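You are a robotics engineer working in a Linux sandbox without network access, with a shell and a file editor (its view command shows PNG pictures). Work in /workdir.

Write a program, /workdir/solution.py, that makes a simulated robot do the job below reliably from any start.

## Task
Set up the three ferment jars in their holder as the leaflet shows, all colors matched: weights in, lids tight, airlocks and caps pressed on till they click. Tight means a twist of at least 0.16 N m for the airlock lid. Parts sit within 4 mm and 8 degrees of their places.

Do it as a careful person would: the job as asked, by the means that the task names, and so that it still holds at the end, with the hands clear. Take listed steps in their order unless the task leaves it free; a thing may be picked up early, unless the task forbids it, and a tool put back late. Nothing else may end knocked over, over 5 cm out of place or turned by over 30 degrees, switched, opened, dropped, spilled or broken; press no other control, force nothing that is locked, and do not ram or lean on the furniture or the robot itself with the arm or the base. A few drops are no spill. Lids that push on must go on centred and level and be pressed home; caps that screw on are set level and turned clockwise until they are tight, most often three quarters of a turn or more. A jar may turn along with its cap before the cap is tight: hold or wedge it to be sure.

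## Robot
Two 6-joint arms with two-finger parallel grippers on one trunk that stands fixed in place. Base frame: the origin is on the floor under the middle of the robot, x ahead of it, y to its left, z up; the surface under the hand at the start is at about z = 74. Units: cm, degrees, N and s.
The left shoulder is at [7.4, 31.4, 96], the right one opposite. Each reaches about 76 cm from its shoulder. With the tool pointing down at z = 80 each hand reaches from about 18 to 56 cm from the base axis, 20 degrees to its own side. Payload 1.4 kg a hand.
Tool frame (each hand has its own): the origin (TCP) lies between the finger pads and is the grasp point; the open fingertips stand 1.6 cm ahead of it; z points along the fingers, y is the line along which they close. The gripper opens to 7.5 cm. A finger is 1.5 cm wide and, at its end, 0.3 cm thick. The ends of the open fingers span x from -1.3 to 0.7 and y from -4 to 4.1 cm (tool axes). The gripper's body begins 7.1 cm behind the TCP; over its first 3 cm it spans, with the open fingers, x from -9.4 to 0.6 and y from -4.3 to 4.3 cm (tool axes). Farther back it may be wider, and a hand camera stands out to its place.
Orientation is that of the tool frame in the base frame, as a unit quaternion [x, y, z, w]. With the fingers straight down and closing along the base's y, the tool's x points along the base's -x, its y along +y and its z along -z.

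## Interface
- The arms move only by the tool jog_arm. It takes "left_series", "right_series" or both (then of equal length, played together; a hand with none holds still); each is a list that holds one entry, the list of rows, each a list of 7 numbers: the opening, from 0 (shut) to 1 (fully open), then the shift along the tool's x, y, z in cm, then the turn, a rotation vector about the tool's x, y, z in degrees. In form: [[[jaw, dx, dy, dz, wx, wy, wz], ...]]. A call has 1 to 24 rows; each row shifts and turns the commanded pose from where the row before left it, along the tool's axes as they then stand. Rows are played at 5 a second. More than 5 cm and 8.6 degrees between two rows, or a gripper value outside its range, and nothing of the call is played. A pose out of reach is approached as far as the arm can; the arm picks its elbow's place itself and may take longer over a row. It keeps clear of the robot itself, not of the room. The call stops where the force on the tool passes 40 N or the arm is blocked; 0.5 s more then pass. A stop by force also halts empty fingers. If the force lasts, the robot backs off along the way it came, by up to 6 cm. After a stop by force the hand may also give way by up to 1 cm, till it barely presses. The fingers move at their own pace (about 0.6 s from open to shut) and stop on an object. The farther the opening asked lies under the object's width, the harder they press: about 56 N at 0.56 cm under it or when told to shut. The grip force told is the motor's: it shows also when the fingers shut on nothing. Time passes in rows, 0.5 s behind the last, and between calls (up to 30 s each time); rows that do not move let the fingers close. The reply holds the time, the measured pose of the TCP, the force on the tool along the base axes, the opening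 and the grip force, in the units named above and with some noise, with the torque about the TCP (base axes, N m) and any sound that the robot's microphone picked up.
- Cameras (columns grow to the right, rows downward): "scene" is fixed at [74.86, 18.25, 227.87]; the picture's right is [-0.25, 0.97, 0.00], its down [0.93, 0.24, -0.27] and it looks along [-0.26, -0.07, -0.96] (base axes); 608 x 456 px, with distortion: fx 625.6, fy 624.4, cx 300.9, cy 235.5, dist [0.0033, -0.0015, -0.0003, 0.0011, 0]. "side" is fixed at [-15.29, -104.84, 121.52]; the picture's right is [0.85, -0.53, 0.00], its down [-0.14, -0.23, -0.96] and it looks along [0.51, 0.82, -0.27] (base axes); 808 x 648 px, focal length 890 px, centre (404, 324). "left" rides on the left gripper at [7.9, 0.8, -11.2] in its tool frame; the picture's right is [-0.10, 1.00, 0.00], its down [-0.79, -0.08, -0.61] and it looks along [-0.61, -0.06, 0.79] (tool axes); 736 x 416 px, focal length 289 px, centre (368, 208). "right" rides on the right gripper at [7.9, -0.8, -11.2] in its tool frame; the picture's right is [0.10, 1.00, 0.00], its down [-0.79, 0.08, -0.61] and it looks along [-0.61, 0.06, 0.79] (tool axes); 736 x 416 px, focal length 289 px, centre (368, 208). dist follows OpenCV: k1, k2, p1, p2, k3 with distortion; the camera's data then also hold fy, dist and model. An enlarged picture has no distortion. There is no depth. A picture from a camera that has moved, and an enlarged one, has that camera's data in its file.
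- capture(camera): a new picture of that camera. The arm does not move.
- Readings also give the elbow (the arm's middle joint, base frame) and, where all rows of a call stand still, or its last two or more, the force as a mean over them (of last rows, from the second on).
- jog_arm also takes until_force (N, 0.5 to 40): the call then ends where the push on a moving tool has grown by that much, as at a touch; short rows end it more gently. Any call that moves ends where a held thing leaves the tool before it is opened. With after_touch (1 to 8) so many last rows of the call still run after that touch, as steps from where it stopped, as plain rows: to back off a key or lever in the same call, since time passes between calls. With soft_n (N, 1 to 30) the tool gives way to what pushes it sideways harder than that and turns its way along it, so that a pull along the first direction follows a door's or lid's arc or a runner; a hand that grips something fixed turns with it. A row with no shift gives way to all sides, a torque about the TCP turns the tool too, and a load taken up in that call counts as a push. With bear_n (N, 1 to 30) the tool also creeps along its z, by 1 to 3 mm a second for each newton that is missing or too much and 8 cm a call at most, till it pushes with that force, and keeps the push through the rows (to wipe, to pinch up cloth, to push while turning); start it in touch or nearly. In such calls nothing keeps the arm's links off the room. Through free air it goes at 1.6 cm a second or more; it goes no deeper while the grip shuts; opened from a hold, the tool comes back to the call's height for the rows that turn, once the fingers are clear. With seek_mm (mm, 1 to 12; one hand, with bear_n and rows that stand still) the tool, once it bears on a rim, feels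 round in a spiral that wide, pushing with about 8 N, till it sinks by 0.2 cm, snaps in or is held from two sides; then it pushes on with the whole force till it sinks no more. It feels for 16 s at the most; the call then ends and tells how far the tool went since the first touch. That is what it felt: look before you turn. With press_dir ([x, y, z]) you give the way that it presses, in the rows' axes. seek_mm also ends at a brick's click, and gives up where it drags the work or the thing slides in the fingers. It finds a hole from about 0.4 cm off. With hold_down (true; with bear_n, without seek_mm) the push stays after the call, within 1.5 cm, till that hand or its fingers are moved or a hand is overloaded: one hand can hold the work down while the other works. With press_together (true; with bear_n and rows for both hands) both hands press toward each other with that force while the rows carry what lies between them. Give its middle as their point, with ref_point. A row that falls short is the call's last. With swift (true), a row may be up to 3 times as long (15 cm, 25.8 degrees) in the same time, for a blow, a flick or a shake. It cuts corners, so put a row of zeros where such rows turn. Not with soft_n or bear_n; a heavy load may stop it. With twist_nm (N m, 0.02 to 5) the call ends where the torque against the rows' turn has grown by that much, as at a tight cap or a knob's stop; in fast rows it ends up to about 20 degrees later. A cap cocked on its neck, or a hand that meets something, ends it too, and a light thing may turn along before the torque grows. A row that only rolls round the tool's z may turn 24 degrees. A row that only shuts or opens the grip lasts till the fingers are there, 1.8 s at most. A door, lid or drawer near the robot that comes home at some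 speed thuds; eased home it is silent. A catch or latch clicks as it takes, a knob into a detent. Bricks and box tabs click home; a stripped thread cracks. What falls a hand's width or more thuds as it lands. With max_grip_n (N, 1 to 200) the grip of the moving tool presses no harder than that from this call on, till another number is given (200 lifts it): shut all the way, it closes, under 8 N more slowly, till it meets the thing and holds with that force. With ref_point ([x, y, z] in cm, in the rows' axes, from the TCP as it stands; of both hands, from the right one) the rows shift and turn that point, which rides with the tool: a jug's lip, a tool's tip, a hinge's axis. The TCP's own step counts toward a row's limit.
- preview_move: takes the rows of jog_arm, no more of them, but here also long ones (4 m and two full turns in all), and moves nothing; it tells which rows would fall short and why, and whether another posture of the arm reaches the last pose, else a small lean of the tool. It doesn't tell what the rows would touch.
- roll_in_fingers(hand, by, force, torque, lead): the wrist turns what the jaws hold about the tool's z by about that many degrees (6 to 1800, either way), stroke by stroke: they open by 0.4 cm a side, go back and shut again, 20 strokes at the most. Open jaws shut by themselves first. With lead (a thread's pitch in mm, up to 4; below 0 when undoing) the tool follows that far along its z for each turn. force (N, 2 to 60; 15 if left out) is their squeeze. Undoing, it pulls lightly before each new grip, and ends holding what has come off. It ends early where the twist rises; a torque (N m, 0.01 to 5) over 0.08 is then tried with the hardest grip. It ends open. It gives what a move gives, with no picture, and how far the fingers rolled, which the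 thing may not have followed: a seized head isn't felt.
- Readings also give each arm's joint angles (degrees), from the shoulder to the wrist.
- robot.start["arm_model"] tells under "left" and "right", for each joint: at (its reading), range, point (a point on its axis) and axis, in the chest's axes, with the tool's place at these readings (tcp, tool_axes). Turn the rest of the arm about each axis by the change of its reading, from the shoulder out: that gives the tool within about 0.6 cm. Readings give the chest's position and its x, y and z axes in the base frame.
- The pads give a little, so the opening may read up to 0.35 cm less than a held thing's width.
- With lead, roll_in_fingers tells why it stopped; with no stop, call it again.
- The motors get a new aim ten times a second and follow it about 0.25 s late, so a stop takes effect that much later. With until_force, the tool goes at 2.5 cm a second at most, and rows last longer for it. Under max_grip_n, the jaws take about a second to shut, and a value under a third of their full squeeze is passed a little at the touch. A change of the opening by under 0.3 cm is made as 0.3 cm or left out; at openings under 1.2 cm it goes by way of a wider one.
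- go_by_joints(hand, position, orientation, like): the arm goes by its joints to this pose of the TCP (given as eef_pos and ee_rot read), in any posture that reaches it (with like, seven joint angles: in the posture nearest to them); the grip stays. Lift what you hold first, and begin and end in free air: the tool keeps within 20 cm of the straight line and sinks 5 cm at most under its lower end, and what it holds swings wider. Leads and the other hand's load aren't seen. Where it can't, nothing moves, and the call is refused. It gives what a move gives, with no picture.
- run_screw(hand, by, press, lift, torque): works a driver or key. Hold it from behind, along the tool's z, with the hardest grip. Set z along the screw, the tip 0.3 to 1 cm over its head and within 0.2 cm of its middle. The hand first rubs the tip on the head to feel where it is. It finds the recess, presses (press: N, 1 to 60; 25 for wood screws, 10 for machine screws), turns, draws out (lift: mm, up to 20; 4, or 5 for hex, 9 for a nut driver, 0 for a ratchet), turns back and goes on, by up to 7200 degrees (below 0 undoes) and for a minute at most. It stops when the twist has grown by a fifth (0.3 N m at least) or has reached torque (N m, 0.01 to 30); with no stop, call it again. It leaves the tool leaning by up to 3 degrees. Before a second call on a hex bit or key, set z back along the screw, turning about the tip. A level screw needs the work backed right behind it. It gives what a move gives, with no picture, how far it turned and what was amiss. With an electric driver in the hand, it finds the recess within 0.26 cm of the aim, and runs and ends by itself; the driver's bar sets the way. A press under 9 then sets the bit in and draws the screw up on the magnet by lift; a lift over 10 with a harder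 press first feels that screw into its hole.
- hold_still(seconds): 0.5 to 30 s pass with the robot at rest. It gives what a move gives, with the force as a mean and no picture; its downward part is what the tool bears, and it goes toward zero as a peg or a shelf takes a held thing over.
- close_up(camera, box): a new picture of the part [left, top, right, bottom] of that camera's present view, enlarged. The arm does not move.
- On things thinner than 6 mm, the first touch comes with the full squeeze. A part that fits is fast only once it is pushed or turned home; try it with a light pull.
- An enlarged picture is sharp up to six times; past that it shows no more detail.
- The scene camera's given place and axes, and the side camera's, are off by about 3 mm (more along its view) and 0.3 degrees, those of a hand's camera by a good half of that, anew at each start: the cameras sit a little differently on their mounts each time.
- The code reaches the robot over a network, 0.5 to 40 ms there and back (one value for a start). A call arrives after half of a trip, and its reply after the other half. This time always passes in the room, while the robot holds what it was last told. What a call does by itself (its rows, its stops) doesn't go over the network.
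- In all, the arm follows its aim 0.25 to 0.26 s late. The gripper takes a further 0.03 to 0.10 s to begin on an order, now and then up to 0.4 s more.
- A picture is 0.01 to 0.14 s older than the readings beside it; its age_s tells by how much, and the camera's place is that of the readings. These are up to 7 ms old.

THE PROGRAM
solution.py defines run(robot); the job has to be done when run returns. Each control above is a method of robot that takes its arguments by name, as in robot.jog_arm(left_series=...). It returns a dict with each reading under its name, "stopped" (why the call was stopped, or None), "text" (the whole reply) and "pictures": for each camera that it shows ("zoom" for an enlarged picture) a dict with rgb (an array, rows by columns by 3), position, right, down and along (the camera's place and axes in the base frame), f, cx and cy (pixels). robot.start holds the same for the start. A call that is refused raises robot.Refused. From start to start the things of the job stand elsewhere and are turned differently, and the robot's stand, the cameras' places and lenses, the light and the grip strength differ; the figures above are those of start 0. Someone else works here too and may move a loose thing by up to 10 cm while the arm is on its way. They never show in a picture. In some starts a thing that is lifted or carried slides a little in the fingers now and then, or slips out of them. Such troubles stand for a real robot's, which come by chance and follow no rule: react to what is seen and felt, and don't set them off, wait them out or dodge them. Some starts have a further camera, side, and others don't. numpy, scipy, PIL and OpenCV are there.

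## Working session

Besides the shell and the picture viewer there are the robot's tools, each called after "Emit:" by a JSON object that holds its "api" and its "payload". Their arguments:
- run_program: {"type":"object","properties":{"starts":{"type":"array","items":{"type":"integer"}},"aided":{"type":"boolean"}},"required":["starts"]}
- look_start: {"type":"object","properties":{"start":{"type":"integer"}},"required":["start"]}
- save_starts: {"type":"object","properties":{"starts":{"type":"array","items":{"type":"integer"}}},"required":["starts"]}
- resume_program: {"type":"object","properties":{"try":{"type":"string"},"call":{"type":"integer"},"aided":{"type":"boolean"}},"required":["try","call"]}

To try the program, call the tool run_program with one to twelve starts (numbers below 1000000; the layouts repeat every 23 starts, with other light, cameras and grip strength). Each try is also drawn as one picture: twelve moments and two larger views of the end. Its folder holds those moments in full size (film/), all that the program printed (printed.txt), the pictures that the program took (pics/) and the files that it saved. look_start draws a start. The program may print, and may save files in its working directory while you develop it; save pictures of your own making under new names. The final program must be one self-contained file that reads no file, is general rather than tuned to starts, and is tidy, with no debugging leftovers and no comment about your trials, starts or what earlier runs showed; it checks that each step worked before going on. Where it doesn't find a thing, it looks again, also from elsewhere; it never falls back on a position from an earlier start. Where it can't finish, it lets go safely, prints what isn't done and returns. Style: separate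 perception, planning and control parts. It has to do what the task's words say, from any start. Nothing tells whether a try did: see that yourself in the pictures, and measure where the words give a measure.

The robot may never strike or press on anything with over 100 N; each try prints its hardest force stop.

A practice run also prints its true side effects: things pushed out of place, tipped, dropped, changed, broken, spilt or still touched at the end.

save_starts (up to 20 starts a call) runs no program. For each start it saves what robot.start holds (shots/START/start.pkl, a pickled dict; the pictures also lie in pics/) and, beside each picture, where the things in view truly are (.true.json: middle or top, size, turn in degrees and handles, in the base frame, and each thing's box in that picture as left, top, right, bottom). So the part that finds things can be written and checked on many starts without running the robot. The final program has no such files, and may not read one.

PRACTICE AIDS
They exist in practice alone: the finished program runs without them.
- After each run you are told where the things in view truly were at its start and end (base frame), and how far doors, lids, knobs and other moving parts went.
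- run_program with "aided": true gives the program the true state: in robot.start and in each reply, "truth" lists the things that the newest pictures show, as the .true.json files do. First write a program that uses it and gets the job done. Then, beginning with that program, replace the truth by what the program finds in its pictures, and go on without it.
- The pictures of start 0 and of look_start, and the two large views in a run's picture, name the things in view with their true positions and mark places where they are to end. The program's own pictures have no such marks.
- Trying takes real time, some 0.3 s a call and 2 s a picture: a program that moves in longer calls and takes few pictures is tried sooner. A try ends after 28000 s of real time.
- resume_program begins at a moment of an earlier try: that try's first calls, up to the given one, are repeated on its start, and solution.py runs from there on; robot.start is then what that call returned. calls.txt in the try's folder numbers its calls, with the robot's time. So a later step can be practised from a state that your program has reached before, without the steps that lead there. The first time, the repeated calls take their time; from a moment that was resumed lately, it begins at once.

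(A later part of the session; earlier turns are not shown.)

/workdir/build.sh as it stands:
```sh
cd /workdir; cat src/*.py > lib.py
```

```bash
cd /workdir && sh build.sh && cp lib.py solution.py && python tmp/unused.py; wc solution.py; rm -rf tmp/src_v12; cp -r src tmp/src_v12; cp solution.py tmp/solution_v12.py; export OMP_NUM_THREADS=1 OPENBLAS_NUM_THREADS=1; timeout 500 python tmp/fake.py 7t | tail -15
```

```text
arg pose_at _
arg sensitivity _
attrs set()
long []
  2820  16769 137436 solution.py
  turn left 30 150 J3 63;  turn left 10 180 J3 82;  turn left 10 180 J3 99;All three jars are set up.
7t 600 calls 3206 rows 225 pics sim 941 s cpu 95
```

Emit:
{"api": "run_program", "payload": {"starts": [212,213,214,215,216,217,218,219,220,221,222,223]}}

```text
start 212: the program ran to its end; ended at 1432 s after 890 calls; force stops 0; side effects: none; picture: runs/037_start212/film.png
truly, at the start (base frame, cm): jar holder middle [47.0, 19.0, 74.9], turned -90.0 degrees; cabbage ferment jar middle [60.6, 51.7, 79.9], turned 176.0 degrees; pickling weight middle [45.9, 57.7, 76.2], turned -71.0 degrees; beet ferment jar middle [59.9, 38.7, 80.0], turned -123.0 degrees; pickling weight middle [46.5, 48.2, 76.2], turned -42.0 degrees; carrot ferment jar middle [56.9, 64.3, 79.9], turned 32.0 degrees; pickling weight middle [38.1, 48.7, 76.0], turned 81.0 degrees; airlock lid middle [49.0, -20.5, 76.1], turned 90.0 degrees; airlock middle [55.7, -7.2, 76.4], turned -114.0 degrees; airlock cap middle [41.0, -11.5, 75.5], turned 90.0 degrees; airlock lid middle [49.0, -2.5, 76.1], turned 90.0 degrees; airlock middle [55.2, -16.7, 76.4], turned -127.0 degrees; airlock cap middle [38.8, -18.6, 75.5], turned -56.0 degrees; airlock lid middle [49.0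, -11.5, 76.1], turned 90.0 degrees; airlock middle [61.2, -32.9, 75.6], turned 92.0 degrees; airlock cap middle [39.9, 0.0, 75.5], turned 16.0 degrees
truly, at the end (base frame, cm): jar holder middle [46.6, 19.2, 74.9], turned -91.0 degrees; cabbage ferment jar middle [48.0, 28.8, 79.8], turned 178.0 degrees; pickling weight middle [47.8, 19.3, 83.4], turned -115.0 degrees; beet ferment jar middle [47.9, 19.2, 79.8], turned 178.0 degrees; pickling weight middle [47.8, 9.6, 83.4], turned -109.0 degrees; carrot ferment jar middle [47.7, 9.6, 79.8], turned -3.0 degrees; pickling weight middle [48.0, 28.9, 83.4], turned -25.0 degrees; airlock lid middle [48.0, 28.8, 85.2], turned -83.0 degrees; airlock middle [48.0, 28.8, 88.8], turned -147.0 degrees; airlock cap middle [48.0, 28.8, 92.1], turned 120.0 degrees; airlock lid middle [47.9, 19.2, 85.2], turned -123.0 degrees; airlock middle [47.9, 19.2, 88.8], turned 165.0 degrees; airlock cap middle [47.9, 19.2, 92.1], turned 2.0 degrees; airlock lid middle [47.7, 9.6, 85.2], turned -94.0 degrees; airlock middle [47.7, 9.6, 88.8], turned -126.0 degrees; airlock cap middle [47.7, 9.6, 92.1], turned -3.0 degrees
weight: stopped in row 4 (left hand): the held thing left the tool; the commanded pose is now the measured one
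All three jars are set up.

start 213: the program ran to its end; ended at 1475 s after 991 calls; force stops 0; side effects: none; picture: runs/037_start213/film.png
truly, at the start (base frame, cm): jar holder middle [56.0, 12.4, 74.9], turned -156.0 degrees; cabbage ferment jar middle [66.0, 44.3, 79.9], turned -168.0 degrees; pickling weight middle [45.7, 54.4, 76.2], turned -21.0 degrees; beet ferment jar middle [59.5, 35.5, 80.2], turned -90.0 degrees; pickling weight middle [44.5, 41.9, 76.2], turned -11.0 degrees; carrot ferment jar middle [61.0, 59.3, 79.9], turned 60.0 degrees; pickling weight middle [52.4, 32.6, 76.2], turned -15.0 degrees; airlock lid middle [53.1, -25.2, 76.1], turned 87.0 degrees; airlock middle [70.9, -6.6, 75.6], turned 177.0 degrees; airlock cap middle [43.6, -16.5, 75.5], turned -75.0 degrees; airlock lid middle [57.5, -8.1, 76.1], turned -9.0 degrees; airlock middle [62.1, -19.7, 76.4], turned 93.0 degrees; airlock cap middle [44.1, -24.8, 75.5], turned -56.0 degrees; airlock lid middle [53.5, -16.2, 76.1], turned 87.0 degrees; airlock middle [61.1, -25.6, 78.7], turned 87.0 degrees; airlock cap middle [43.7, -8.8, 75.5], turned 19.0 degrees
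truly, at the end (base frame, cm): jar holder middle [56.2, 12.4, 74.9], turned -156.0 degrees; cabbage ferment jar middle [65.5, 15.2, 79.8], turned -158.0 degrees; pickling weight middle [47.8, 7.4, 83.4], turned -49.0 degrees; beet ferment jar middle [56.8, 11.3, 79.8], turned -157.0 degrees; pickling weight middle [65.6, 15.2, 83.4], turned 11.0 degrees; carrot ferment jar middle [47.9, 7.4, 79.8], turned 22.0 degrees; pickling weight middle [56.8, 11.3, 83.4], turned -32.0 degrees; airlock lid middle [65.5, 15.2, 85.2], turned -10.0 degrees; airlock middle [65.5, 15.2, 88.8], turned 90.0 degrees; airlock cap middle [65.5, 15.2, 92.1], turned -21.0 degrees; airlock lid middle [56.8, 11.3, 85.2], turned 135.0 degrees; airlock middle [56.8, 11.3, 88.8], turned 150.0 degrees; airlock cap middle [56.8, 11.3, 92.1], turned -23.0 degrees; airlock lid middle [47.9, 7.4, 85.2], turned -60.0 degrees; airlock middle [47.9, 7.4, 88.8], turned 134.0 degrees; airlock cap middle [47.9, 7.4, 92.1], turned 43.0 degrees
purple lid: the purple lid needs another grasp
All three jars are set up.

start 214: the program ran to its end; ended at 1335 s after 871 calls; force stops 0; side effects: none; picture: runs/037_start214/film.png
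truly, at the start (base frame, cm): jar holder middle [41.7, 5.6, 74.9], turned 19.0 degrees; cabbage ferment jar middle [55.3, 36.0, 80.2], turned -81.0 degrees; pickling weight middle [46.6, 42.0, 76.2], turned 90.0 degrees; beet ferment jar middle [59.9, 19.9, 79.8], turned -16.0 degrees; pickling weight middle [39.3, 32.8, 76.0], turned -168.0 degrees; carrot ferment jar middle [60.3, 45.6, 79.9], turned -13.0 degrees; pickling weight middle [44.0, 22.5, 76.2], turned 167.0 degrees; airlock lid middle [49.0, -35.5, 76.1], turned 90.0 degrees; airlock middle [59.4, -20.2, 76.4], turned 122.0 degrees; airlock cap middle [38.7, -23.3, 75.5], turned 131.0 degrees; airlock lid middle [52.2, -14.5, 76.1], turned 142.0 degrees; airlock middle [60.7, -29.8, 76.2], turned 38.0 degrees; airlock cap middle [39.1, -33.0, 75.5], turned 170.0 degrees; airlock lid middle [47.6, -27.3, 76.1], turned 69.0 degrees; airlock middle [57.0, -35.5, 78.7], turned 90.0 degrees; airlock cap middle [40.3, -12.3, 75.2], turned 125.0 degrees
truly, at the end (base frame, cm): jar holder middle [41.8, 5.6, 74.9], turned 18.0 degrees; cabbage ferment jar middle [32.3, 3.7, 79.8], turned -164.0 degrees; pickling weight middle [32.4, 3.7, 83.4], turned 17.0 degrees; beet ferment jar middle [41.4, 6.7, 79.8], turned -74.0 degrees; pickling weight middle [41.5, 6.7, 83.4], turned 77.0 degrees; carrot ferment jar middle [50.5, 9.7, 79.8], turned -74.0 degrees; pickling weight middle [50.5, 9.6, 83.4], turned 145.0 degrees; airlock lid middle [32.3, 3.7, 85.2], turned -74.0 degrees; airlock middle [32.3, 3.7, 88.8], turned -116.0 degrees; airlock cap middle [32.3, 3.7, 92.1], turned -150.0 degrees; airlock lid middle [41.4, 6.7, 85.2], turned -21.0 degrees; airlock middle [41.4, 6.7, 88.8], turned 81.0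 degrees; airlock cap middle [41.4, 6.7, 92.1], turned -53.0 degrees; airlock lid middle [50.5, 9.7, 85.2], turned -82.0 degrees; airlock middle [50.5, 9.7, 88.8], turned 128.0 degrees; airlock cap middle [50.5, 9.7, 92.1], turned 90.0 degrees
All three jars are set up.

start 215: the program ran to its end; ended at 499 s after 350 calls; force stops 0; side effects: none; picture: runs/037_start215/film.png
truly, at the start (base frame, cm): jar holder middle [51.5, 3.8, 74.9], turned -166.0 degrees; cabbage ferment jar middle [54.5, 29.5, 80.2], turned -90.0 degrees; pickling weight middle [38.0, 37.4, 76.0], turned -62.0 degrees; beet ferment jar middle [61.5, 20.4, 79.8], turned -10.0 degrees; pickling weight middle [53.1, 19.8, 76.2], turned -178.0 degrees; carrot ferment jar middle [61.0, 38.6, 79.9], turned -82.0 degrees; pickling weight middle [45.3, 27.7, 76.2], turned -169.0 degrees; airlock lid middle [50.8, -40.7, 76.1], turned -99.0 degrees; airlock middle [63.1, -20.0, 75.6], turned 22.0 degrees; airlock cap middle [39.7, -31.7, 75.5], turned -172.0 degrees; airlock lid middle [48.7, -21.2, 76.1], turned 90.0 degrees; airlock middle [56.8, -33.5, 76.4], turned 101.0 degrees; airlock cap middle [41.8, -40.2, 75.5], turned 75.0 degrees; airlock lid middle [48.7, -30.2, 76.1], turned 90.0 degrees; airlock middle [61.9, -44.8, 75.6], turned -40.0 degrees; airlock cap middle [41.5, -24.5, 75.5], turned -97.0 degrees
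truly, at the end (base frame, cm): jar holder middle [51.5, 3.8, 74.9], turned -166.0 degrees; cabbage ferment jar middle [61.2, 5.0, 79.8], turned -77.0 degrees; pickling weight middle [49.8, 2.0, 83.8], turned 165.0 degrees; beet ferment jar middle [51.0, 2.4, 80.3], turned 16.0 degrees; pickling weight middle [61.2, 4.9, 83.4], turned 156.0 degrees; carrot ferment jar middle [42.6, 0.3, 79.8], turned -166.0 degrees; pickling weight middle [42.6, 0.2, 83.4], turned 155.0 degrees; airlock lid middle [34.1, -9.8, 75.3], turned -6.0 degrees; airlock middle [63.1, -20.0, 75.6], turned 22.0 degrees; airlock cap middle [39.7, -31.7, 75.5], turned -172.0 degrees; airlock lid middle [48.7, -21.2, 76.1], turned 90.0 degrees; airlock middle [56.8, -33.5, 76.4], turned 101.0 degrees; airlock cap middle [41.8, -40.2, 75.5], turned 75.0 degrees; airlock lid middle [48.7, -30.2, 76.1], turned 90.0 degrees; airlock middle [61.9, -44.8, 75.6], turned -40.0 degrees; airlock cap middle [41.5, -24.5, 75.5], turned -97.0 degrees
green lid: the holder has moved
Giving up: not found: holder.
Not done: green lid, purple lid, orange lid, green airlock, purple airlock, orange airlock, green cap, purple cap, orange cap.

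start 216: the program ran to its end; ended at 1514 s after 971 calls; force stops 0; side effects: none; picture: runs/037_start216/film.png
truly, at the start (base frame, cm): jar holder middle [54.8, 18.0, 74.9], turned 14.0 degrees; cabbage ferment jar middle [59.5, 44.5, 80.2], turned -90.0 degrees; pickling weight middle [43.4, 49.9, 76.1], turned -14.0 degrees; beet ferment jar middle [66.8, 34.3, 79.8], turned 5.0 degrees; pickling weight middle [45.2, 42.3, 76.2], turned -6.0 degrees; carrot ferment jar middle [62.8, 55.6, 80.2], turned -27.0 degrees; pickling weight middle [44.7, 32.3, 76.2], turned -103.0 degrees; airlock lid middle [53.6, -27.2, 76.1], turned 88.0 degrees; airlock middle [62.3, -2.3, 75.6], turned -176.0 degrees; airlock cap middle [44.7, -17.6, 75.5], turned 145.0 degrees; airlock lid middle [53.4, -5.8, 76.1], turned 91.0 degrees; airlock middle [61.3, -14.3, 76.4], turned 70.0 degrees; airlock cap middle [45.6, -27.0, 75.5], turned 88.0 degrees; airlock lid middle [53.9, -18.2, 76.1], turned 88.0 degrees; airlock middle [61.6, -27.5, 78.7], turned 88.0 degrees; airlock cap middle [44.2, -7.7, 75.5], turned -54.0 degrees
truly, at the end (base frame, cm): jar holder middle [54.9, 18.0, 74.9], turned 14.0 degrees; cabbage ferment jar middle [45.3, 16.8, 79.8], turned -77.0 degrees; pickling weight middle [64.1, 21.4, 83.4], turned -133.0 degrees; beet ferment jar middle [54.7, 19.2, 79.8], turned 12.0 degrees; pickling weight middle [54.6, 19.2, 83.4], turned 7.0 degrees; carrot ferment jar middle [64.0, 21.4, 79.8], turned -78.0 degrees; pickling weight middle [45.3, 16.8, 83.4], turned -91.0 degrees; airlock lid middle [45.3, 16.8, 85.2], turned -11.0 degrees; airlock middle [45.3, 16.8, 88.8], turned 84.0 degrees; airlock cap middle [45.3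, 16.8, 92.1], turned 156.0 degrees; airlock lid middle [54.7, 19.2, 85.2], turned -77.0 degrees; airlock middle [54.7, 19.2, 88.8], turned -170.0 degrees; airlock cap middle [54.7, 19.2, 92.1], turned 101.0 degrees; airlock lid middle [64.0, 21.4, 85.2], turned -80.0 degrees; airlock middle [64.0, 21.4, 88.8], turned 99.0 degrees; airlock cap middle [64.0, 21.4, 92.1], turned 17.0 degrees
purple airlock: the fingers stay 0.8 cm from their place on the purple airlock
purple airlock: the purple airlock needs another grasp
All three jars are set up.

start 217: the program ran to its end; ended at 1400 s after 872 calls; force stops 0; side effects: none; picture: runs/037_start217/film.png
truly, at the start (base frame, cm): jar holder middle [41.7, 0.0, 74.9], turned 94.0 degrees; cabbage ferment jar middle [51.9, 31.4, 80.2], turned -10.0 degrees; pickling weight middle [40.5, 38.4, 76.2], turned 126.0 degrees; beet ferment jar middle [57.8, 19.2, 80.2], turned 168.0 degrees; pickling weight middle [38.8, 28.4, 76.2], turned 37.0 degrees; carrot ferment jar middle [60.5, 39.7, 80.0], turned -154.0 degrees; pickling weight middle [45.8, 19.1, 76.2], turned -9.0 degrees; airlock lid middle [45.2, -39.2, 76.1], turned 89.0 degrees; airlock middle [66.5, -25.1, 75.6], turned 174.0 degrees; airlock cap middle [39.3, -25.0, 75.5], turned -52.0 degrees; airlock lid middle [47.0, -23.7, 76.1], turned 78.0 degrees; airlock middle [65.5, -32.3, 75.6], turned 179.0 degrees; airlock cap middle [38.6, -40.2, 75.5], turned 0.0 degrees; airlock lid middle [51.7, -31.7, 76.1], turned 90.0 degrees; airlock middle [50.5, -40.4, 76.4], turned 178.0 degrees; airlock cap middle [58.8, -18.8, 75.3], turned 78.0 degrees
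truly, at the end (base frame, cm): jar holder middle [41.6, 0.1, 74.9], turned 94.0 degrees; cabbage ferment jar middle [41.1, -9.6, 79.8], turned -88.0 degrees; pickling weight middle [41.2, -9.6, 83.4], turned 152.0 degrees; beet ferment jar middle [40.4, 0.0, 79.8], turned -178.0 degrees; pickling weight middle [40.4, 0.0, 83.4], turned -31.0 degrees; carrot ferment jar middle [39.8, 9.6, 79.8], turned 92.0 degrees; pickling weight middle [39.8, 9.5, 83.4], turned -8.0 degrees; airlock lid middle [41.1, -9.6, 85.2], turned -2.0 degrees; airlock middle [41.1, -9.6, 88.8], turned -174.0 degrees; airlock cap middle [41.1, -9.6, 92.1], turned 42.0 degrees; airlock lid middle [40.4, 0.0, 85.2], turned -131.0 degrees; airlock middle [40.4, 0.0, 88.8], turned 24.0 degrees; airlock cap middle [40.4, 0.0, 92.1], turned -17.0 degrees; airlock lid middle [39.8, 9.6, 85.2], turned -58.0 degrees; airlock middle [39.8, 9.6, 88.8], turned 78.0 degrees; airlock cap middle [39.8, 9.6, 92.1], turned 121.0 degrees
green jar: stopped in row 4 (left hand): the held thing left the tool; the commanded pose is now the measured one
All three jars are set up.

start 218: the program ran to its end; ended at 1339 s after 876 calls; force stops 0; side effects: none; picture: runs/037_start218/film.png
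truly, at the start (base frame, cm): jar holder middle [46.4, 13.5, 74.9], turned 11.0 degrees; cabbage ferment jar middle [59.7, 44.3, 80.2], turned -92.0 degrees; pickling weight middle [43.7, 53.3, 76.1], turned 104.0 degrees; beet ferment jar middle [50.2, 34.0, 80.2], turned -1.0 degrees; pickling weight middle [48.7, 44.7, 76.2], turned 88.0 degrees; carrot ferment jar middle [57.6, 54.5, 80.2], turned 133.0 degrees; pickling weight middle [42.8, 32.4, 76.0], turned -21.0 degrees; airlock lid middle [54.0, -25.5, 76.1], turned 90.0 degrees; airlock middle [71.5, -11.9, 75.6], turned 162.0 degrees; airlock cap middle [43.9, -13.1, 75.5], turned -167.0 degrees; airlock lid middle [54.0, -7.5, 76.1], turned 90.0 degrees; airlock middle [62.0, -20.4, 76.4], turned 82.0 degrees; airlock cap middle [46.0, -25.5, 75.5], turned 90.0 degrees; airlock lid middle [54.0, -16.5, 76.1], turned 90.0 degrees; airlock middle [62.0, -25.5, 78.7], turned 90.0 degrees; airlock cap middle [43.8, -6.6, 75.5], turned -36.0 degrees
truly, at the end (base frame, cm): jar holder middle [46.1, 13.6, 74.9], turned 12.0 degrees; cabbage ferment jar middle [36.5, 12.9, 79.8], turned -170.0 degrees; pickling weight middle [55.4, 16.7, 83.4], turned -48.0 degrees; beet ferment jar middle [45.9, 14.8, 79.8], turned -80.0 degrees; pickling weight middle [36.6, 12.9, 83.4], turned 98.0 degrees; carrot ferment jar middle [55.3, 16.7, 79.8], turned 100.0 degrees; pickling weight middle [46.0, 14.6, 83.4], turned -114.0 degrees; airlock lid middle [36.5, 12.9, 85.2], turned -59.0 degrees; airlock middle [36.5, 12.9, 88.8], turned -33.0 degrees; airlock cap middle [36.5, 12.9, 92.1], turned -126.0 degrees; airlock lid middle [45.9, 14.8, 85.2], turned -81.0 degrees; airlock middle [45.9, 14.8, 88.8],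 turned -159.0 degrees; airlock cap middle [45.9, 14.8, 92.1], turned -169.0 degrees; airlock lid middle [55.3, 16.7, 85.2], turned -80.0 degrees; airlock middle [55.3, 16.7, 88.8], turned 101.0 degrees; airlock cap middle [55.3, 16.7, 92.1], turned 34.0 degrees
orange airlock: the orange airlock is not yet home
All three jars are set up.

start 219: the program ran to its end; ended at 1335 s after 870 calls; force stops 0; side effects: none; picture: runs/037_start219/film.png
truly, at the start (base frame, cm): jar holder middle [47.7, 2.1, 74.9], turned -8.0 degrees; cabbage ferment jar middle [51.3, 40.5, 80.2], turned 116.0 degrees; pickling weight middle [46.9, 53.3, 76.0], turned -143.0 degrees; beet ferment jar middle [61.2, 28.9, 80.2], turned -138.0 degrees; pickling weight middle [66.3, 40.9, 75.4], turned 12.0 degrees; carrot ferment jar middle [57.9, 51.9, 80.2], turned -133.0 degrees; pickling weight middle [51.2, 31.1, 76.2], turned -178.0 degrees; airlock lid middle [54.0, -30.5, 76.1], turned 90.0 degrees; airlock middle [60.7, -16.4, 76.4], turned -121.0 degrees; airlock cap middle [45.5, -17.8, 75.5], turned 108.0 degrees; airlock lid middle [54.0, -12.5, 76.1], turned 90.0 degrees; airlock middle [71.9, -23.1, 75.6], turned 178.0 degrees; airlock cap middle [46.3, -32.2, 75.5], turned -154.0 degrees; airlock lid middle [54.0, -21.5, 76.1], turned 90.0 degrees; airlock middle [62.0, -30.5, 78.7], turned 90.0 degrees; airlock cap middle [45.9, -9.6, 75.5], turned -56.0 degrees
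truly, at the end (base frame, cm): jar holder middle [47.8, 2.1, 74.9], turned -8.0 degrees; cabbage ferment jar middle [38.5, 4.7, 79.8], turned 80.0 degrees; pickling weight middle [57.5, 1.8, 83.4], turned 170.0 degrees; beet ferment jar middle [48.0, 3.3, 79.8], turned 171.0 degrees; pickling weight middle [38.5, 4.6, 83.4], turned -79.0 degrees; carrot ferment jar middle [57.5, 1.9, 79.8], turned 171.0 degrees; pickling weight middle [48.2, 3.4, 83.4], turned 172.0 degrees; airlock lid middle [38.5, 4.7, 85.2], turned -69.0 degrees; airlock middle [38.5, 4.7, 88.8], turned 144.0 degrees; airlock cap middle [38.5, 4.7, 92.1], turned -142.0 degrees; airlock lid middle [48.0, 3.3, 85.2], turned -69.0 degrees; airlock middle [48.0, 3.3, 88.8], turned -13.0 degrees; airlock cap middle [48.0, 3.3, 92.1], turned -62.0 degrees; airlock lid middle [57.5, 1.9, 85.2], turned -89.0 degrees; airlock middle [57.5, 1.9, 88.8], turned 124.0 degrees; airlock cap middle [57.5, 1.9, 92.1], turned -74.0 degrees
All three jars are set up.

start 220: the program ran to its end; ended at 1606 s after 1082 calls; force stops 0; side effects: none; picture: runs/037_start220/film.png
truly, at the start (base frame, cm): jar holder middle [51.1, 1.5, 74.9], turned 19.0 degrees; cabbage ferment jar middle [53.9, 32.6, 80.2], turned -97.0 degrees; pickling weight middle [40.6, 42.3, 76.2], turned 132.0 degrees; beet ferment jar middle [56.9, 23.4, 80.2], turned 88.0 degrees; pickling weight middle [43.0, 34.0, 76.2], turned 83.0 degrees; carrot ferment jar middle [50.9, 44.3, 80.2], turned -163.0 degrees; pickling weight middle [39.0, 26.1, 76.2], turned 150.0 degrees; airlock lid middle [48.9, -36.1, 76.1], turned 86.0 degrees; airlock middle [61.7, -3.9, 75.6], turned 79.0 degrees; airlock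 cap middle [41.5, -23.3, 75.5], turned 177.0 degrees; airlock lid middle [50.2, -18.1, 76.1], turned 86.0 degrees; airlock middle [56.5, -23.5, 76.4], turned 80.0 degrees; airlock cap middle [39.1, -31.4, 75.5], turned -164.0 degrees; airlock lid middle [49.6, -27.1, 76.1], turned 86.0 degrees; airlock middle [56.6, -32.8, 76.7], turned 123.0 degrees; airlock cap middle [42.2, -17.6, 75.5], turned 86.0 degrees
truly, at the end (base frame, cm): jar holder middle [51.3, 1.5, 74.9], turned 19.0 degrees; cabbage ferment jar middle [41.8, -0.4, 79.8], turned -163.0 degrees; pickling weight middle [41.8, -0.4, 83.4], turned 60.0 degrees; beet ferment jar middle [50.9, 2.7, 79.8], turned 107.0 degrees; pickling weight middle [60.1, 5.5, 83.4], turned 111.0 degrees; carrot ferment jar middle [60.1, 5.7, 79.8], turned -162.0 degrees; pickling weight middle [51.0, 2.6, 83.4], turned 48.0 degrees; airlock lid middle [41.8, -0.4, 85.2], turned -77.0 degrees; airlock middle [41.8, -0.4, 88.8], turned -42.0 degrees; airlock cap middle [41.8, -0.4, 92.1], turned -63.0 degrees; airlock lid middle [50.9, 2.7, 85.2], turned -86.0 degrees; airlock middle [50.9, 2.7, 88.8], turned 169.0 degrees; airlock cap middle [50.9, 2.7, 92.1], turned -44.0 degrees; airlock lid middle [60.1, 5.7, 85.2], turned -105.0 degrees; airlock middle [60.1, 5.7, 88.8], turned -127.0 degrees; airlock cap middle [60.1, 5.7, 92.1], turned 83.0 degrees
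purple airlock: the purple airlock has turned in the fingers
purple airlock: the purple airlock cannot be fitted as it is held
purple airlock: the fingers stay 1.2 cm from their place on the purple airlock
orange airlock: the orange airlock is not yet home
All three jars are set up.

start 221: the program ran to its end; ended at 1409 s after 925 calls; force stops 0; side effects: none; picture: runs/037_start221/film.png
truly, at the start (base frame, cm): jar holder middle [53.0, 20.6, 74.9], turned 4.0 degrees; cabbage ferment jar middle [53.6, 45.0, 80.2], turned -89.0 degrees; pickling weight middle [41.1, 56.0, 76.2], turned -40.0 degrees; beet ferment jar middle [60.1, 34.5, 79.9], turned -117.0 degrees; pickling weight middle [43.4, 46.5, 76.2], turned -24.0 degrees; carrot ferment jar middle [54.9, 55.7, 80.2], turned 83.0 degrees; pickling weight middle [38.8, 36.8, 76.2], turned 45.0 degrees; airlock lid middle [47.4, -27.3, 76.1], turned -97.0 degrees; airlock middle [60.5, -3.7, 76.3], turned 64.0 degrees; airlock cap middle [41.0, -16.5, 75.5], turned 90.0 degrees; airlock lid middle [49.2, -3.0, 76.0], turned 27.0 degrees; airlock middle [56.5, -21.9, 76.4], turned -107.0 degrees; airlock cap middle [39.8, -22.7, 75.5], turned 42.0 degrees; airlock lid middle [48.0, -16.0, 76.1], turned 169.0 degrees; airlock middle [57.0, -25.5, 78.7], turned 90.0 degrees; airlock cap middle [38.5, -6.7, 75.5], turned 61.0 degrees
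truly, at the end (base frame, cm): jar holder middle [52.7, 20.6, 74.9], turned 4.0 degrees; cabbage ferment jar middle [43.1, 21.1, 79.8], turned -87.0 degrees; pickling weight middle [52.6, 21.9, 83.4], turned -37.0 degrees; beet ferment jar middle [52.6, 21.8, 79.8], turned -177.0 degrees; pickling weight middle [43.1, 21.2, 83.4], turned -25.0 degrees; carrot ferment jar middle [62.2, 22.5, 79.8], turned 93.0 degrees; pickling weight middle [62.1, 22.6, 83.4], turned -43.0 degrees; airlock lid middle [43.1, 21.1, 85.2], turned 165.0 degrees; airlock middle [43.1, 21.1, 88.8], turned -81.0 degrees; airlock cap middle [43.1, 21.1, 92.1], turned 106.0 degrees; airlock lid middle [52.6, 21.8, 85.2], turned -118.0 degrees; airlock middle [52.6, 21.8, 88.8], turned -128.0 degrees; airlock cap middle [52.6, 21.8, 92.1], turned 76.0 degrees; airlock lid middle [62.2, 22.5, 85.2], turned 3.0 degrees; airlock middle [62.2, 22.5, 88.8], turned 124.0 degrees; airlock cap middle [62.2, 22.5, 92.1], turned 144.0 degrees
All three jars are set up.

start 222: the program ran to its end; ended at 1512 s after 1050 calls; force stops 0; side effects: none; picture: runs/037_start222/film.png
truly, at the start (base frame, cm): jar holder middle [47.4, 18.8, 74.9], turned -5.0 degrees; cabbage ferment jar middle [61.2, 43.7, 79.9], turned -170.0 degrees; pickling weight middle [39.8, 58.2, 76.1], turned -105.0 degrees; beet ferment jar middle [59.4, 29.4, 79.8], turned 12.0 degrees; pickling weight middle [40.4, 46.6, 76.2], turned -4.0 degrees; carrot ferment jar middle [47.6, 51.3, 80.2], turned -10.0 degrees; pickling weight middle [50.1, 33.1, 76.2], turned -89.0 degrees; airlock lid middle [49.0, -25.5, 76.1], turned 90.0 degrees; airlock middle [57.0, -10.8, 76.4], turned 87.0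 degrees; airlock cap middle [41.0, -16.5, 75.5], turned 90.0 degrees; airlock lid middle [53.6, -4.0, 76.1], turned -21.0 degrees; airlock middle [57.0, -16.5, 78.7], turned 90.0 degrees; airlock cap middle [41.0, -25.5, 75.5], turned 90.0 degrees; airlock lid middle [49.0, -16.5, 76.1], turned 90.0 degrees; airlock middle [57.0, -25.5, 78.7], turned 90.0 degrees; airlock cap middle [41.0, -7.5, 75.5], turned 90.0 degrees
truly, at the end (base frame, cm): jar holder middle [47.6, 18.9, 74.9], turned -5.0 degrees; cabbage ferment jar middle [38.2, 20.9, 79.8], turned 85.0 degrees; pickling weight middle [47.7, 20.0, 83.4], turned 140.0 degrees; beet ferment jar middle [47.8, 20.0, 79.8], turned -5.0 degrees; pickling weight middle [38.1, 20.8, 83.4], turned -8.0 degrees; carrot ferment jar middle [57.3, 19.2, 79.8], turned -95.0 degrees; pickling weight middle [57.3, 19.2, 83.4], turned -96.0 degrees; airlock lid middle [38.2, 20.9, 85.2], turned -6.0 degrees; airlock middle [38.2, 20.9, 88.8], turned -148.0 degrees; airlock cap middle [38.2, 20.9, 92.1], turned 85.0 degrees; airlock lid middle [47.8, 20.1, 85.2], turned 153.0 degrees; airlock middle [47.8, 20.1, 88.8], turned 155.0 degrees; airlock cap middle [47.8, 20.1, 92.1], turned 115.0 degrees; airlock lid middle [57.3, 19.2, 85.2], turned -87.0 degrees; airlock middle [57.3, 19.2, 88.8], turned 155.0 degrees; airlock cap middle [57.3, 19.2, 92.1], turned 175.0 degrees
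green cap: the green cap does not go in
All three jars are set up.

start 223: the program ran to its end; ended at 1292 s after 869 calls; force stops 0; side effects: none; picture: runs/037_start223/film.png
truly, at the start (base frame, cm): jar holder middle [48.1, 15.5, 74.9], turned -173.0 degrees; cabbage ferment jar middle [61.9, 43.9, 79.8], turned 14.0 degrees; pickling weight middle [58.5, 56.7, 76.2], turned -93.0 degrees; beet ferment jar middle [56.1, 35.2, 80.2], turned 71.0 degrees; pickling weight middle [42.7, 40.8, 76.2], turned 160.0 degrees; carrot ferment jar middle [50.8, 52.2, 80.2], turned -3.0 degrees; pickling weight middle [44.8, 32.8, 76.2], turned 85.0 degrees; airlock lid middle [49.0, -25.5, 76.1], turned 90.0 degrees; airlock middle [57.5, -11.3, 76.4], turned -68.0 degrees; airlock cap middle [58.1, -2.9, 75.3], turned -138.0 degrees; airlock lid middle [49.0, -7.5, 76.1], turned 90.0 degrees; airlock middle [57.0, -16.5, 78.7], turned 90.0 degrees; airlock cap middle [39.6, -27.4, 75.5], turned -97.0 degrees; airlock lid middle [49.0, -16.5, 76.1], turned 90.0 degrees; airlock middle [57.0, -25.5, 78.7], turned 90.0 degrees; airlock cap middle [40.4, -10.5, 75.5], turned 123.0 degrees
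truly, at the end (base frame, cm): jar holder middle [48.3, 15.5, 74.9], turned -174.0 degrees; cabbage ferment jar middle [58.0, 15.3, 79.8], turned -86.0 degrees; pickling weight middle [39.0, 13.3, 83.4], turned 172.0 degrees; beet ferment jar middle [48.5, 14.3, 79.8], turned 95.0 degrees; pickling weight middle [48.5, 14.2, 83.4], turned 114.0 degrees; carrot ferment jar middle [38.9, 13.3, 79.8], turned 4.0 degrees; pickling weight middle [58.0, 15.4, 83.4], turned 20.0 degrees; airlock lid middle [58.0, 15.3, 85.2], turned 14.0 degrees; airlock middle [58.0, 15.3, 88.8], turned 55.0 degrees; airlock cap middle [58.0, 15.3, 92.1], turned -130.0 degrees; airlock lid middle [48.5, 14.3, 85.2], turned -146.0 degrees; airlock middle [48.5, 14.3, 88.8], turned 137.0 degrees; airlock cap middle [48.5, 14.3, 92.1], turned -71.0 degrees; airlock lid middle [38.9, 13.3, 85.2], turned -55.0 degrees; airlock middle [38.9, 13.3, 88.8], turned 147.0 degrees; airlock cap middle [38.9, 13.3, 92.1], turned 70.0 degrees
green jar: the green jar is not where it was
All three jars are set up.
```

```bash
cd /workdir && cat runs/037_start215/printed.txt && ls runs/037_start215/ runs/037_start215/pics | head -200 && cut -c1-170 runs/037_start215/calls.txt | sed -n 1,140p
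```

```text
green lid: the holder has moved
Giving up: not found: holder.
Not done: green lid, purple lid, orange lid, green airlock, purple airlock, orange airlock, green cap, purple cap, orange cap.
runs/037_start215/:
calls.txt
film
film.png
pics
printed.txt
solution.py

runs/037_start215/pics:
000_left.json
000_left.png
000_right.json
000_right.png
000_scene.json
000_scene.png
000_side.json
000_side.png
006_zoom.json
006_zoom.png
007_zoom.json
007_zoom.png
008_zoom.json
008_zoom.png
011_left.json
011_left.png
015_left.json
015_left.png
018_left.json
018_left.png
024_right.json
024_right.png
028_right.json
028_right.png
031_right.json
031_right.png
038_left.json
038_left.png
039_zoom.json
039_zoom.png
047_zoom.json
047_zoom.png
054_left.json
054_left.png
058_right.json
058_right.png
059_zoom.json
059_zoom.png
060_zoom.json
060_zoom.png
066_zoom.json
066_zoom.png
067_zoom.json
067_zoom.png
075_zoom.json
075_zoom.png
076_zoom.json
076_zoom.png
085_zoom.json
085_zoom.png
086_zoom.json
086_zoom.png
098_left.json
098_left.png
099_zoom.json
099_zoom.png
100_zoom.json
100_zoom.png
106_left.json
106_left.png
107_zoom.json
107_zoom.png
115_zoom.json
115_zoom.png
121_left.json
121_left.png
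124_right.json
124_right.png
125_zoom.json
125_zoom.png
126_zoom.json
126_zoom.png
130_zoom.json
130_zoom.png
131_zoom.json
131_zoom.png
143_left.json
143_left.png
144_zoom.json
144_zoom.png
145_zoom.json
145_zoom.png
151_left.json
151_left.png
152_zoom.json
152_zoom.png
160_zoom.json
160_zoom.png
167_left.json
167_left.png
170_right.json
170_right.png
171_zoom.json
171_zoom.png
172_zoom.json
172_zoom.png
177_zoom.json
177_zoom.png
178_zoom.json
178_zoom.png
182_zoom.json
182_zoom.png
183_zoom.json
183_zoom.png
192_zoom.json
192_zoom.png
193_zoom.json
193_zoom.png
202_left.json
202_left.png
203_zoom.json
203_zoom.png
204_zoom.json
204_zoom.png
210_left.json
210_left.png
211_zoom.json
211_zoom.png
216_zoom.json
216_zoom.png
221_left.json
221_left.png
225_right.json
225_right.png
226_zoom.json
226_zoom.png
227_zoom.json
227_zoom.png
234_zoom.json
234_zoom.png
235_zoom.json
235_zoom.png
246_left.json
246_left.png
247_zoom.json
247_zoom.png
248_zoom.json
248_zoom.png
254_left.json
254_left.png
255_zoom.json
255_zoom.png
261_zoom.json
261_zoom.png
268_left.json
268_left.png
271_right.json
271_right.png
272_zoom.json
272_zoom.png
273_zoom.json
273_zoom.png
279_zoom.json
279_zoom.png
280_zoom.json
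280_zoom.png
290_left.json
290_left.png
291_zoom.json
291_zoom.png
292_zoom.json
292_zoom.png
297_left.json
297_left.png
298_zoom.json
298_zoom.png
305_zoom.json
305_zoom.png
310_left.json
310_left.png
314_right.json
314_right.png
315_zoom.json
315_zoom.png
316_zoom.json
316_zoom.png
321_zoom.json
321_zoom.png
322_zoom.json
322_zoom.png
330_left.json
330_left.png
331_zoom.json
331_zoom.png
332_zoom.json
332_zoom.png
338_right.json
338_right.png
339_zoom.json
339_zoom.png
342_zoom.json
1 0.9 s go_by_joints
2 3.3 s jog_arm
3 4.0 s go_by_joints
4 7.3 s jog_arm
5 7.3 s close_up
6 7.3 s close_up
7 7.4 s close_up
8 8.1 s go_by_joints
9 10.3 s jog_arm
10 10.3 s capture
11 11.1 s go_by_joints
12 13.1 s jog_arm
13 13.2 s capture
14 13.9 s go_by_joints
15 15.7 s jog_arm
16 15.7 s capture
17 16.5 s go_by_joints
18 20.1 s jog_arm
19 20.9 s go_by_joints
20 23.5 s jog_arm
21 23.5 s capture
22 24.3 s go_by_joints
23 25.9 s jog_arm
24 25.9 s capture
25 26.6 s go_by_joints
26 28.5 s jog_arm
27 28.5 s capture
28 29.3 s go_by_joints
29 33.0 s jog_arm
30 63.7 s go_by_joints
31 67.4 s jog_arm
32 67.4 s capture
33 67.9 s close_up
34 70.3 s jog_arm
35 71.3 s jog_arm
36 72.0 s jog_arm
37 73.2 s jog_arm
38 73.9 s jog_arm
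39 74.7 s jog_arm
40 74.7 s close_up
41 77.2 s jog_arm
42 77.9 s jog_arm
43 79.1 s jog_arm
44 84.3 s jog_arm
45 84.4 s capture
46 86.0 s go_by_joints
47 90.9 s jog_arm
48 91.0 s capture
49 91.4 s close_up
50 91.5 s close_up
51 96.4 s jog_arm
52 97.7 s jog_arm
53 98.4 s jog_arm
54 99.1 s jog_arm
55 99.1 s close_up
56 99.2 s close_up
57 104.1 s jog_arm
58 105.0 s jog_arm
59 105.7 s jog_arm
60 106.5 s jog_arm
61 107.2 s jog_arm
62 107.9 s jog_arm
63 108.0 s close_up
64 108.0 s close_up
65 112.5 s jog_arm
66 113.3 s jog_arm
67 114.1 s jog_arm
68 114.8 s jog_arm
69 115.5 s jog_arm
70 116.3 s jog_arm
71 117.0 s jog_arm
72 117.0 s close_up
73 117.1 s close_up
74 121.4 s jog_arm
75 122.2 s jog_arm
76 122.9 s jog_arm
77 123.6 s jog_arm
78 125.0 s jog_arm
79 125.7 s jog_arm
80 126.7 s jog_arm
81 127.8 s jog_arm
82 129.3 s jog_arm
83 129.3 s capture
84 129.7 s close_up
85 130.0 s close_up
86 133.0 s go_by_joints
87 137.9 s jog_arm
88 138.6 s go_by_joints
89 140.6 s jog_arm
90 140.6 s capture
91 141.1 s close_up
92 142.7 s jog_arm
93 143.5 s jog_arm
94 144.2 s jog_arm
95 145.3 s jog_arm
96 146.1 s jog_arm
97 146.8 s jog_arm
98 146.8 s close_up
99 149.4 s jog_arm
100 150.5 s jog_arm
101 151.7 s jog_arm
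102 156.2 s jog_arm
103 156.2 s capture
104 157.6 s go_by_joints
105 163.0 s jog_arm
106 163.1 s capture
107 163.6 s close_up
108 164.0 s close_up
109 166.4 s jog_arm
110 167.1 s jog_arm
111 167.1 s close_up
112 167.4 s close_up
113 169.3 s jog_arm
114 170.1 s jog_arm
115 170.8 s jog_arm
116 171.5 s jog_arm
117 172.3 s jog_arm
118 173.7 s jog_arm
119 174.4 s jog_arm
120 175.3 s jog_arm
121 176.5 s jog_arm
122 178.0 s jog_arm
123 178.1 s capture
124 178.5 s close_up
125 179.3 s close_up
126 181.9 s go_by_joints
127 187.3 s jog_arm
128 188.1 s go_by_joints
129 191.4 s jog_arm
130 191.4 s capture
131 191.8 s close_up
132 194.1 s jog_arm
133 194.8 s jog_arm
134 195.6 s jog_arm
135 196.7 s jog_arm
136 197.5 s jog_arm
137 198.2 s jog_arm
138 198.2 s close_up
139 200.8 s jog_arm
140 201.5 s jog_arm
```

View /workdir/runs/037_start215/film.png

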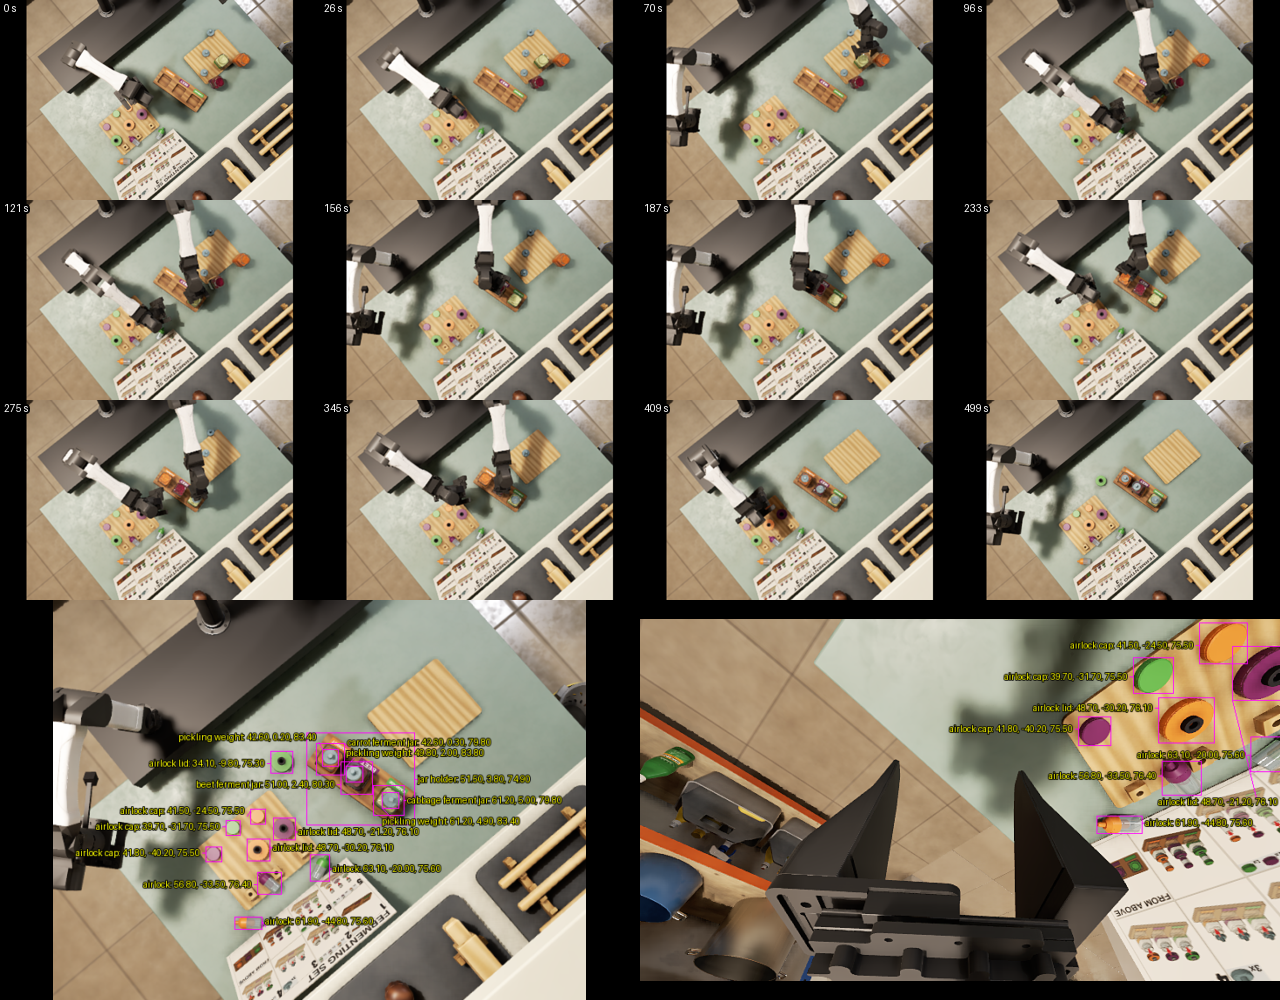

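```bash
cd /workdir && python - <<'E'
from PIL import Image
import glob
d='runs/037_start215/pics/'
names=['115_zoom','121_left','124_right','125_zoom','126_zoom','130_zoom','131_zoom','143_left','144_zoom','145_zoom','171_zoom','172_zoom']
ims=[Image.open(d+n+'.png').convert('RGB') for n in names]
W,H=520,360
M=Image.new('RGB',(W*3,H*4))
from PIL import ImageDraw
for i,(n,im) in enumerate(zip(names,ims)):
    im.thumbnail((W,H)); M.paste(im,((i%3)*W,(i//3)*H)); ImageDraw.Draw(M).text(((i%3)*W+4,(i//3)*H+4),n,fill='yellow')
M.save('tmp/a.png')
E
cat src/i_job.py
```

```text
# ======================================================================================
# The job
# ======================================================================================

ATTEMPTS = 12
SURVEYS = ({'left': ((18, 37, 100, 20), (-8, 32, 97, 3), (-30, 38, 100, 20)),
            'right': ((2, 37, 100, 20), (-12, 32, 97, 3), (-30, 38, 100, 20))},
           {'left': ((35, 34, 99, 10), (5, 44, 100, 15), (-20, 46, 100, 25), (-45, 32, 99, 5)),
            'right': ((20, 34, 99, 10), (-5, 44, 100, 15), (-25, 46, 100, 25), (-45, 32, 99, 5))})


class Job:
    """Fits the parts in the leaflet's order: all jars, then the weights, the lids, the airlocks and the caps."""

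    def __init__(self, robot):
        self.world = World()
        calibration = Calibration(self.world.boards)
        self.arms = [Arm(robot, name, calibration) for name in ('left', 'right')]
        self.eyes = Eyes(robot, self.world, calibration, self.arms)
        self.skills = Skills(self.arms, self.world, self.eyes)

    def survey(self, places):
        """Looks over the whole table with the fixed camera and with each free hand."""
        free = [arm for arm in self.arms if not arm.held]
        self.skills.park_free_hands()
        shots = self.eyes.overview() + [self.eyes.shoot(arm) for arm in self.arms if arm.held]
        for arm in free if len(free) == len(self.arms) else ():
            arm.opening = 0.5
            for place in places[arm.name]:
                with contextlib.suppress(Trouble):
                    self.skills.go(arm, polar_pose(arm, *place))
                    shots.append(self.eyes.shoot(arm))
            self.skills.park(arm)
        self.eyes.make_out(shots)

    def find(self, things):
        """Makes sure that the places of these things are known."""
        for places in (*SURVEYS, SURVEYS[0]):
            if any(thing.local is None for thing in things):
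                with contextlib.suppress(Trouble):
                    self.survey(places)
        missing = [str(thing) for thing in things if thing.local is None]
        if missing:
            raise Trouble(f'not found: {", ".join(missing)}')

    def clear_away(self, part):
        """Moves a part to a free spot, if it is known how it lies and a hand can take it. Tells that it is done."""
        if part.base is None and not part.upset:
            move = plan_pick(self.arms, part, self.world.known([part]))
            if move.arm is not None:
                self.skills.pick(move.arm, part, move.grip)
        if part.base in self.arms:
            self.skills.put_away(part.base)
        part.tried.clear()
        return True

    def advance(self, part):
        """Takes a part as far as one grasp goes: to the table for a better grasp, or home. Tells if it is home."""
        world, skills = self.world, self.skills
        if part.upset and part.base is None:
            skills.examine(part)
            if part.local is None:
                raise Trouble(f'the {part} is not where it seemed to be')
        if not part.seated and part.base is None:
            others, overturned = world.known([part]), part.overturned
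            move = (plan_pick(self.arms, part, others) if overturned
                    else plan_move(self.arms, part, world.seat(part), others))
            if move.cost > AWKWARD_COST and (blocker := find_blocker(self.arms, world, part)):
                self.persist(self.advance if blocker.kind == part.kind else self.clear_away, blocker)
                return False
            if move.arm is None:
                part.lose()
                part.tried.clear()
                raise Trouble(f'no hand can take the {part}')
            skills.pick(move.arm, part, move.grip)
            if overturned:
                part.tried.clear()
                skills.put_away(move.arm)
            elif move.spot is not None:
                skills.set_down(move.arm, move.spot)
        if part.base in self.arms and not part.seated:
            skills.insert(part.base)
        if part.seated:
            skills.fasten(part)
        return part.fitted

    def recover(self, part, trouble):
        """Gets the hands clear, and brings the world up to date."""
        for arm in self.arms:
            arm.setbacks += 1
            if arm.held or arm.opening == 0 or isinstance(trouble, Stopped):
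                self.skills.withdraw(arm)
        if part.base in self.arms and (isinstance(trouble, BadHold) or part.base.setbacks > 2):
            self.skills.put_away(part.base)
        if isinstance(trouble, NoRoute):
            self.skills.park_free_hands()
        if 'holder' in str(trouble):
            self.survey(SURVEYS[0])
        if part.local is None and part.misses and self.world.holder.local is not None:
            if np.linalg.norm((part.misses[-1] - self.world.seat(part)[:3, 3])[:2]) < 7:
                self.skills.look_in_seat(part)

    def persist(self, step, part):
        """Repeats a step on a part till it is done, and recovers from each trouble."""
        for _ in range(ATTEMPTS):
            self.find([self.world.holder, part])
            try:
                if step(part):
                    return
            except Trouble as trouble:
                print(f'{part}: {trouble}')
                with contextlib.suppress(Trouble):
                    self.recover(part, trouble)
                if part.fitted:
                    return
        raise Trouble(f'the {part} could not be fitted')

    def work(self):
        self.find([self.world.holder])
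        for part in self.world.loose():
            if gets_hemmed_in(self.arms, self.world, part):
                self.persist(self.clear_away, part)
        for parts in self.world.parts.values():
            while todo := [part for part in parts if not part.fitted]:
                self.find([self.world.holder, *todo])
                self.persist(self.advance, plan_next(self.arms, self.world, todo))

    def finish(self):
        """Leaves the hands empty and clear, and tells what is not done."""
        for arm, step in itertools.product(self.arms, (self.skills.withdraw, self.skills.put_away) * 3):
            if arm.held:
                with contextlib.suppress(Trouble):
                    step(arm)
        self.skills.park_free_hands()
        undone = [str(part) for parts in self.world.parts.values() for part in parts if not part.fitted]
        print(f'Not done: {", ".join(undone)}.' if undone else 'All three jars are set up.')


def run(robot):
    job = Job(robot)
    try:
        job.work()
    except (Trouble, robot.Refused) as trouble:
        print(f'Giving up: {trouble}.')
    finally:
        job.finish()
```

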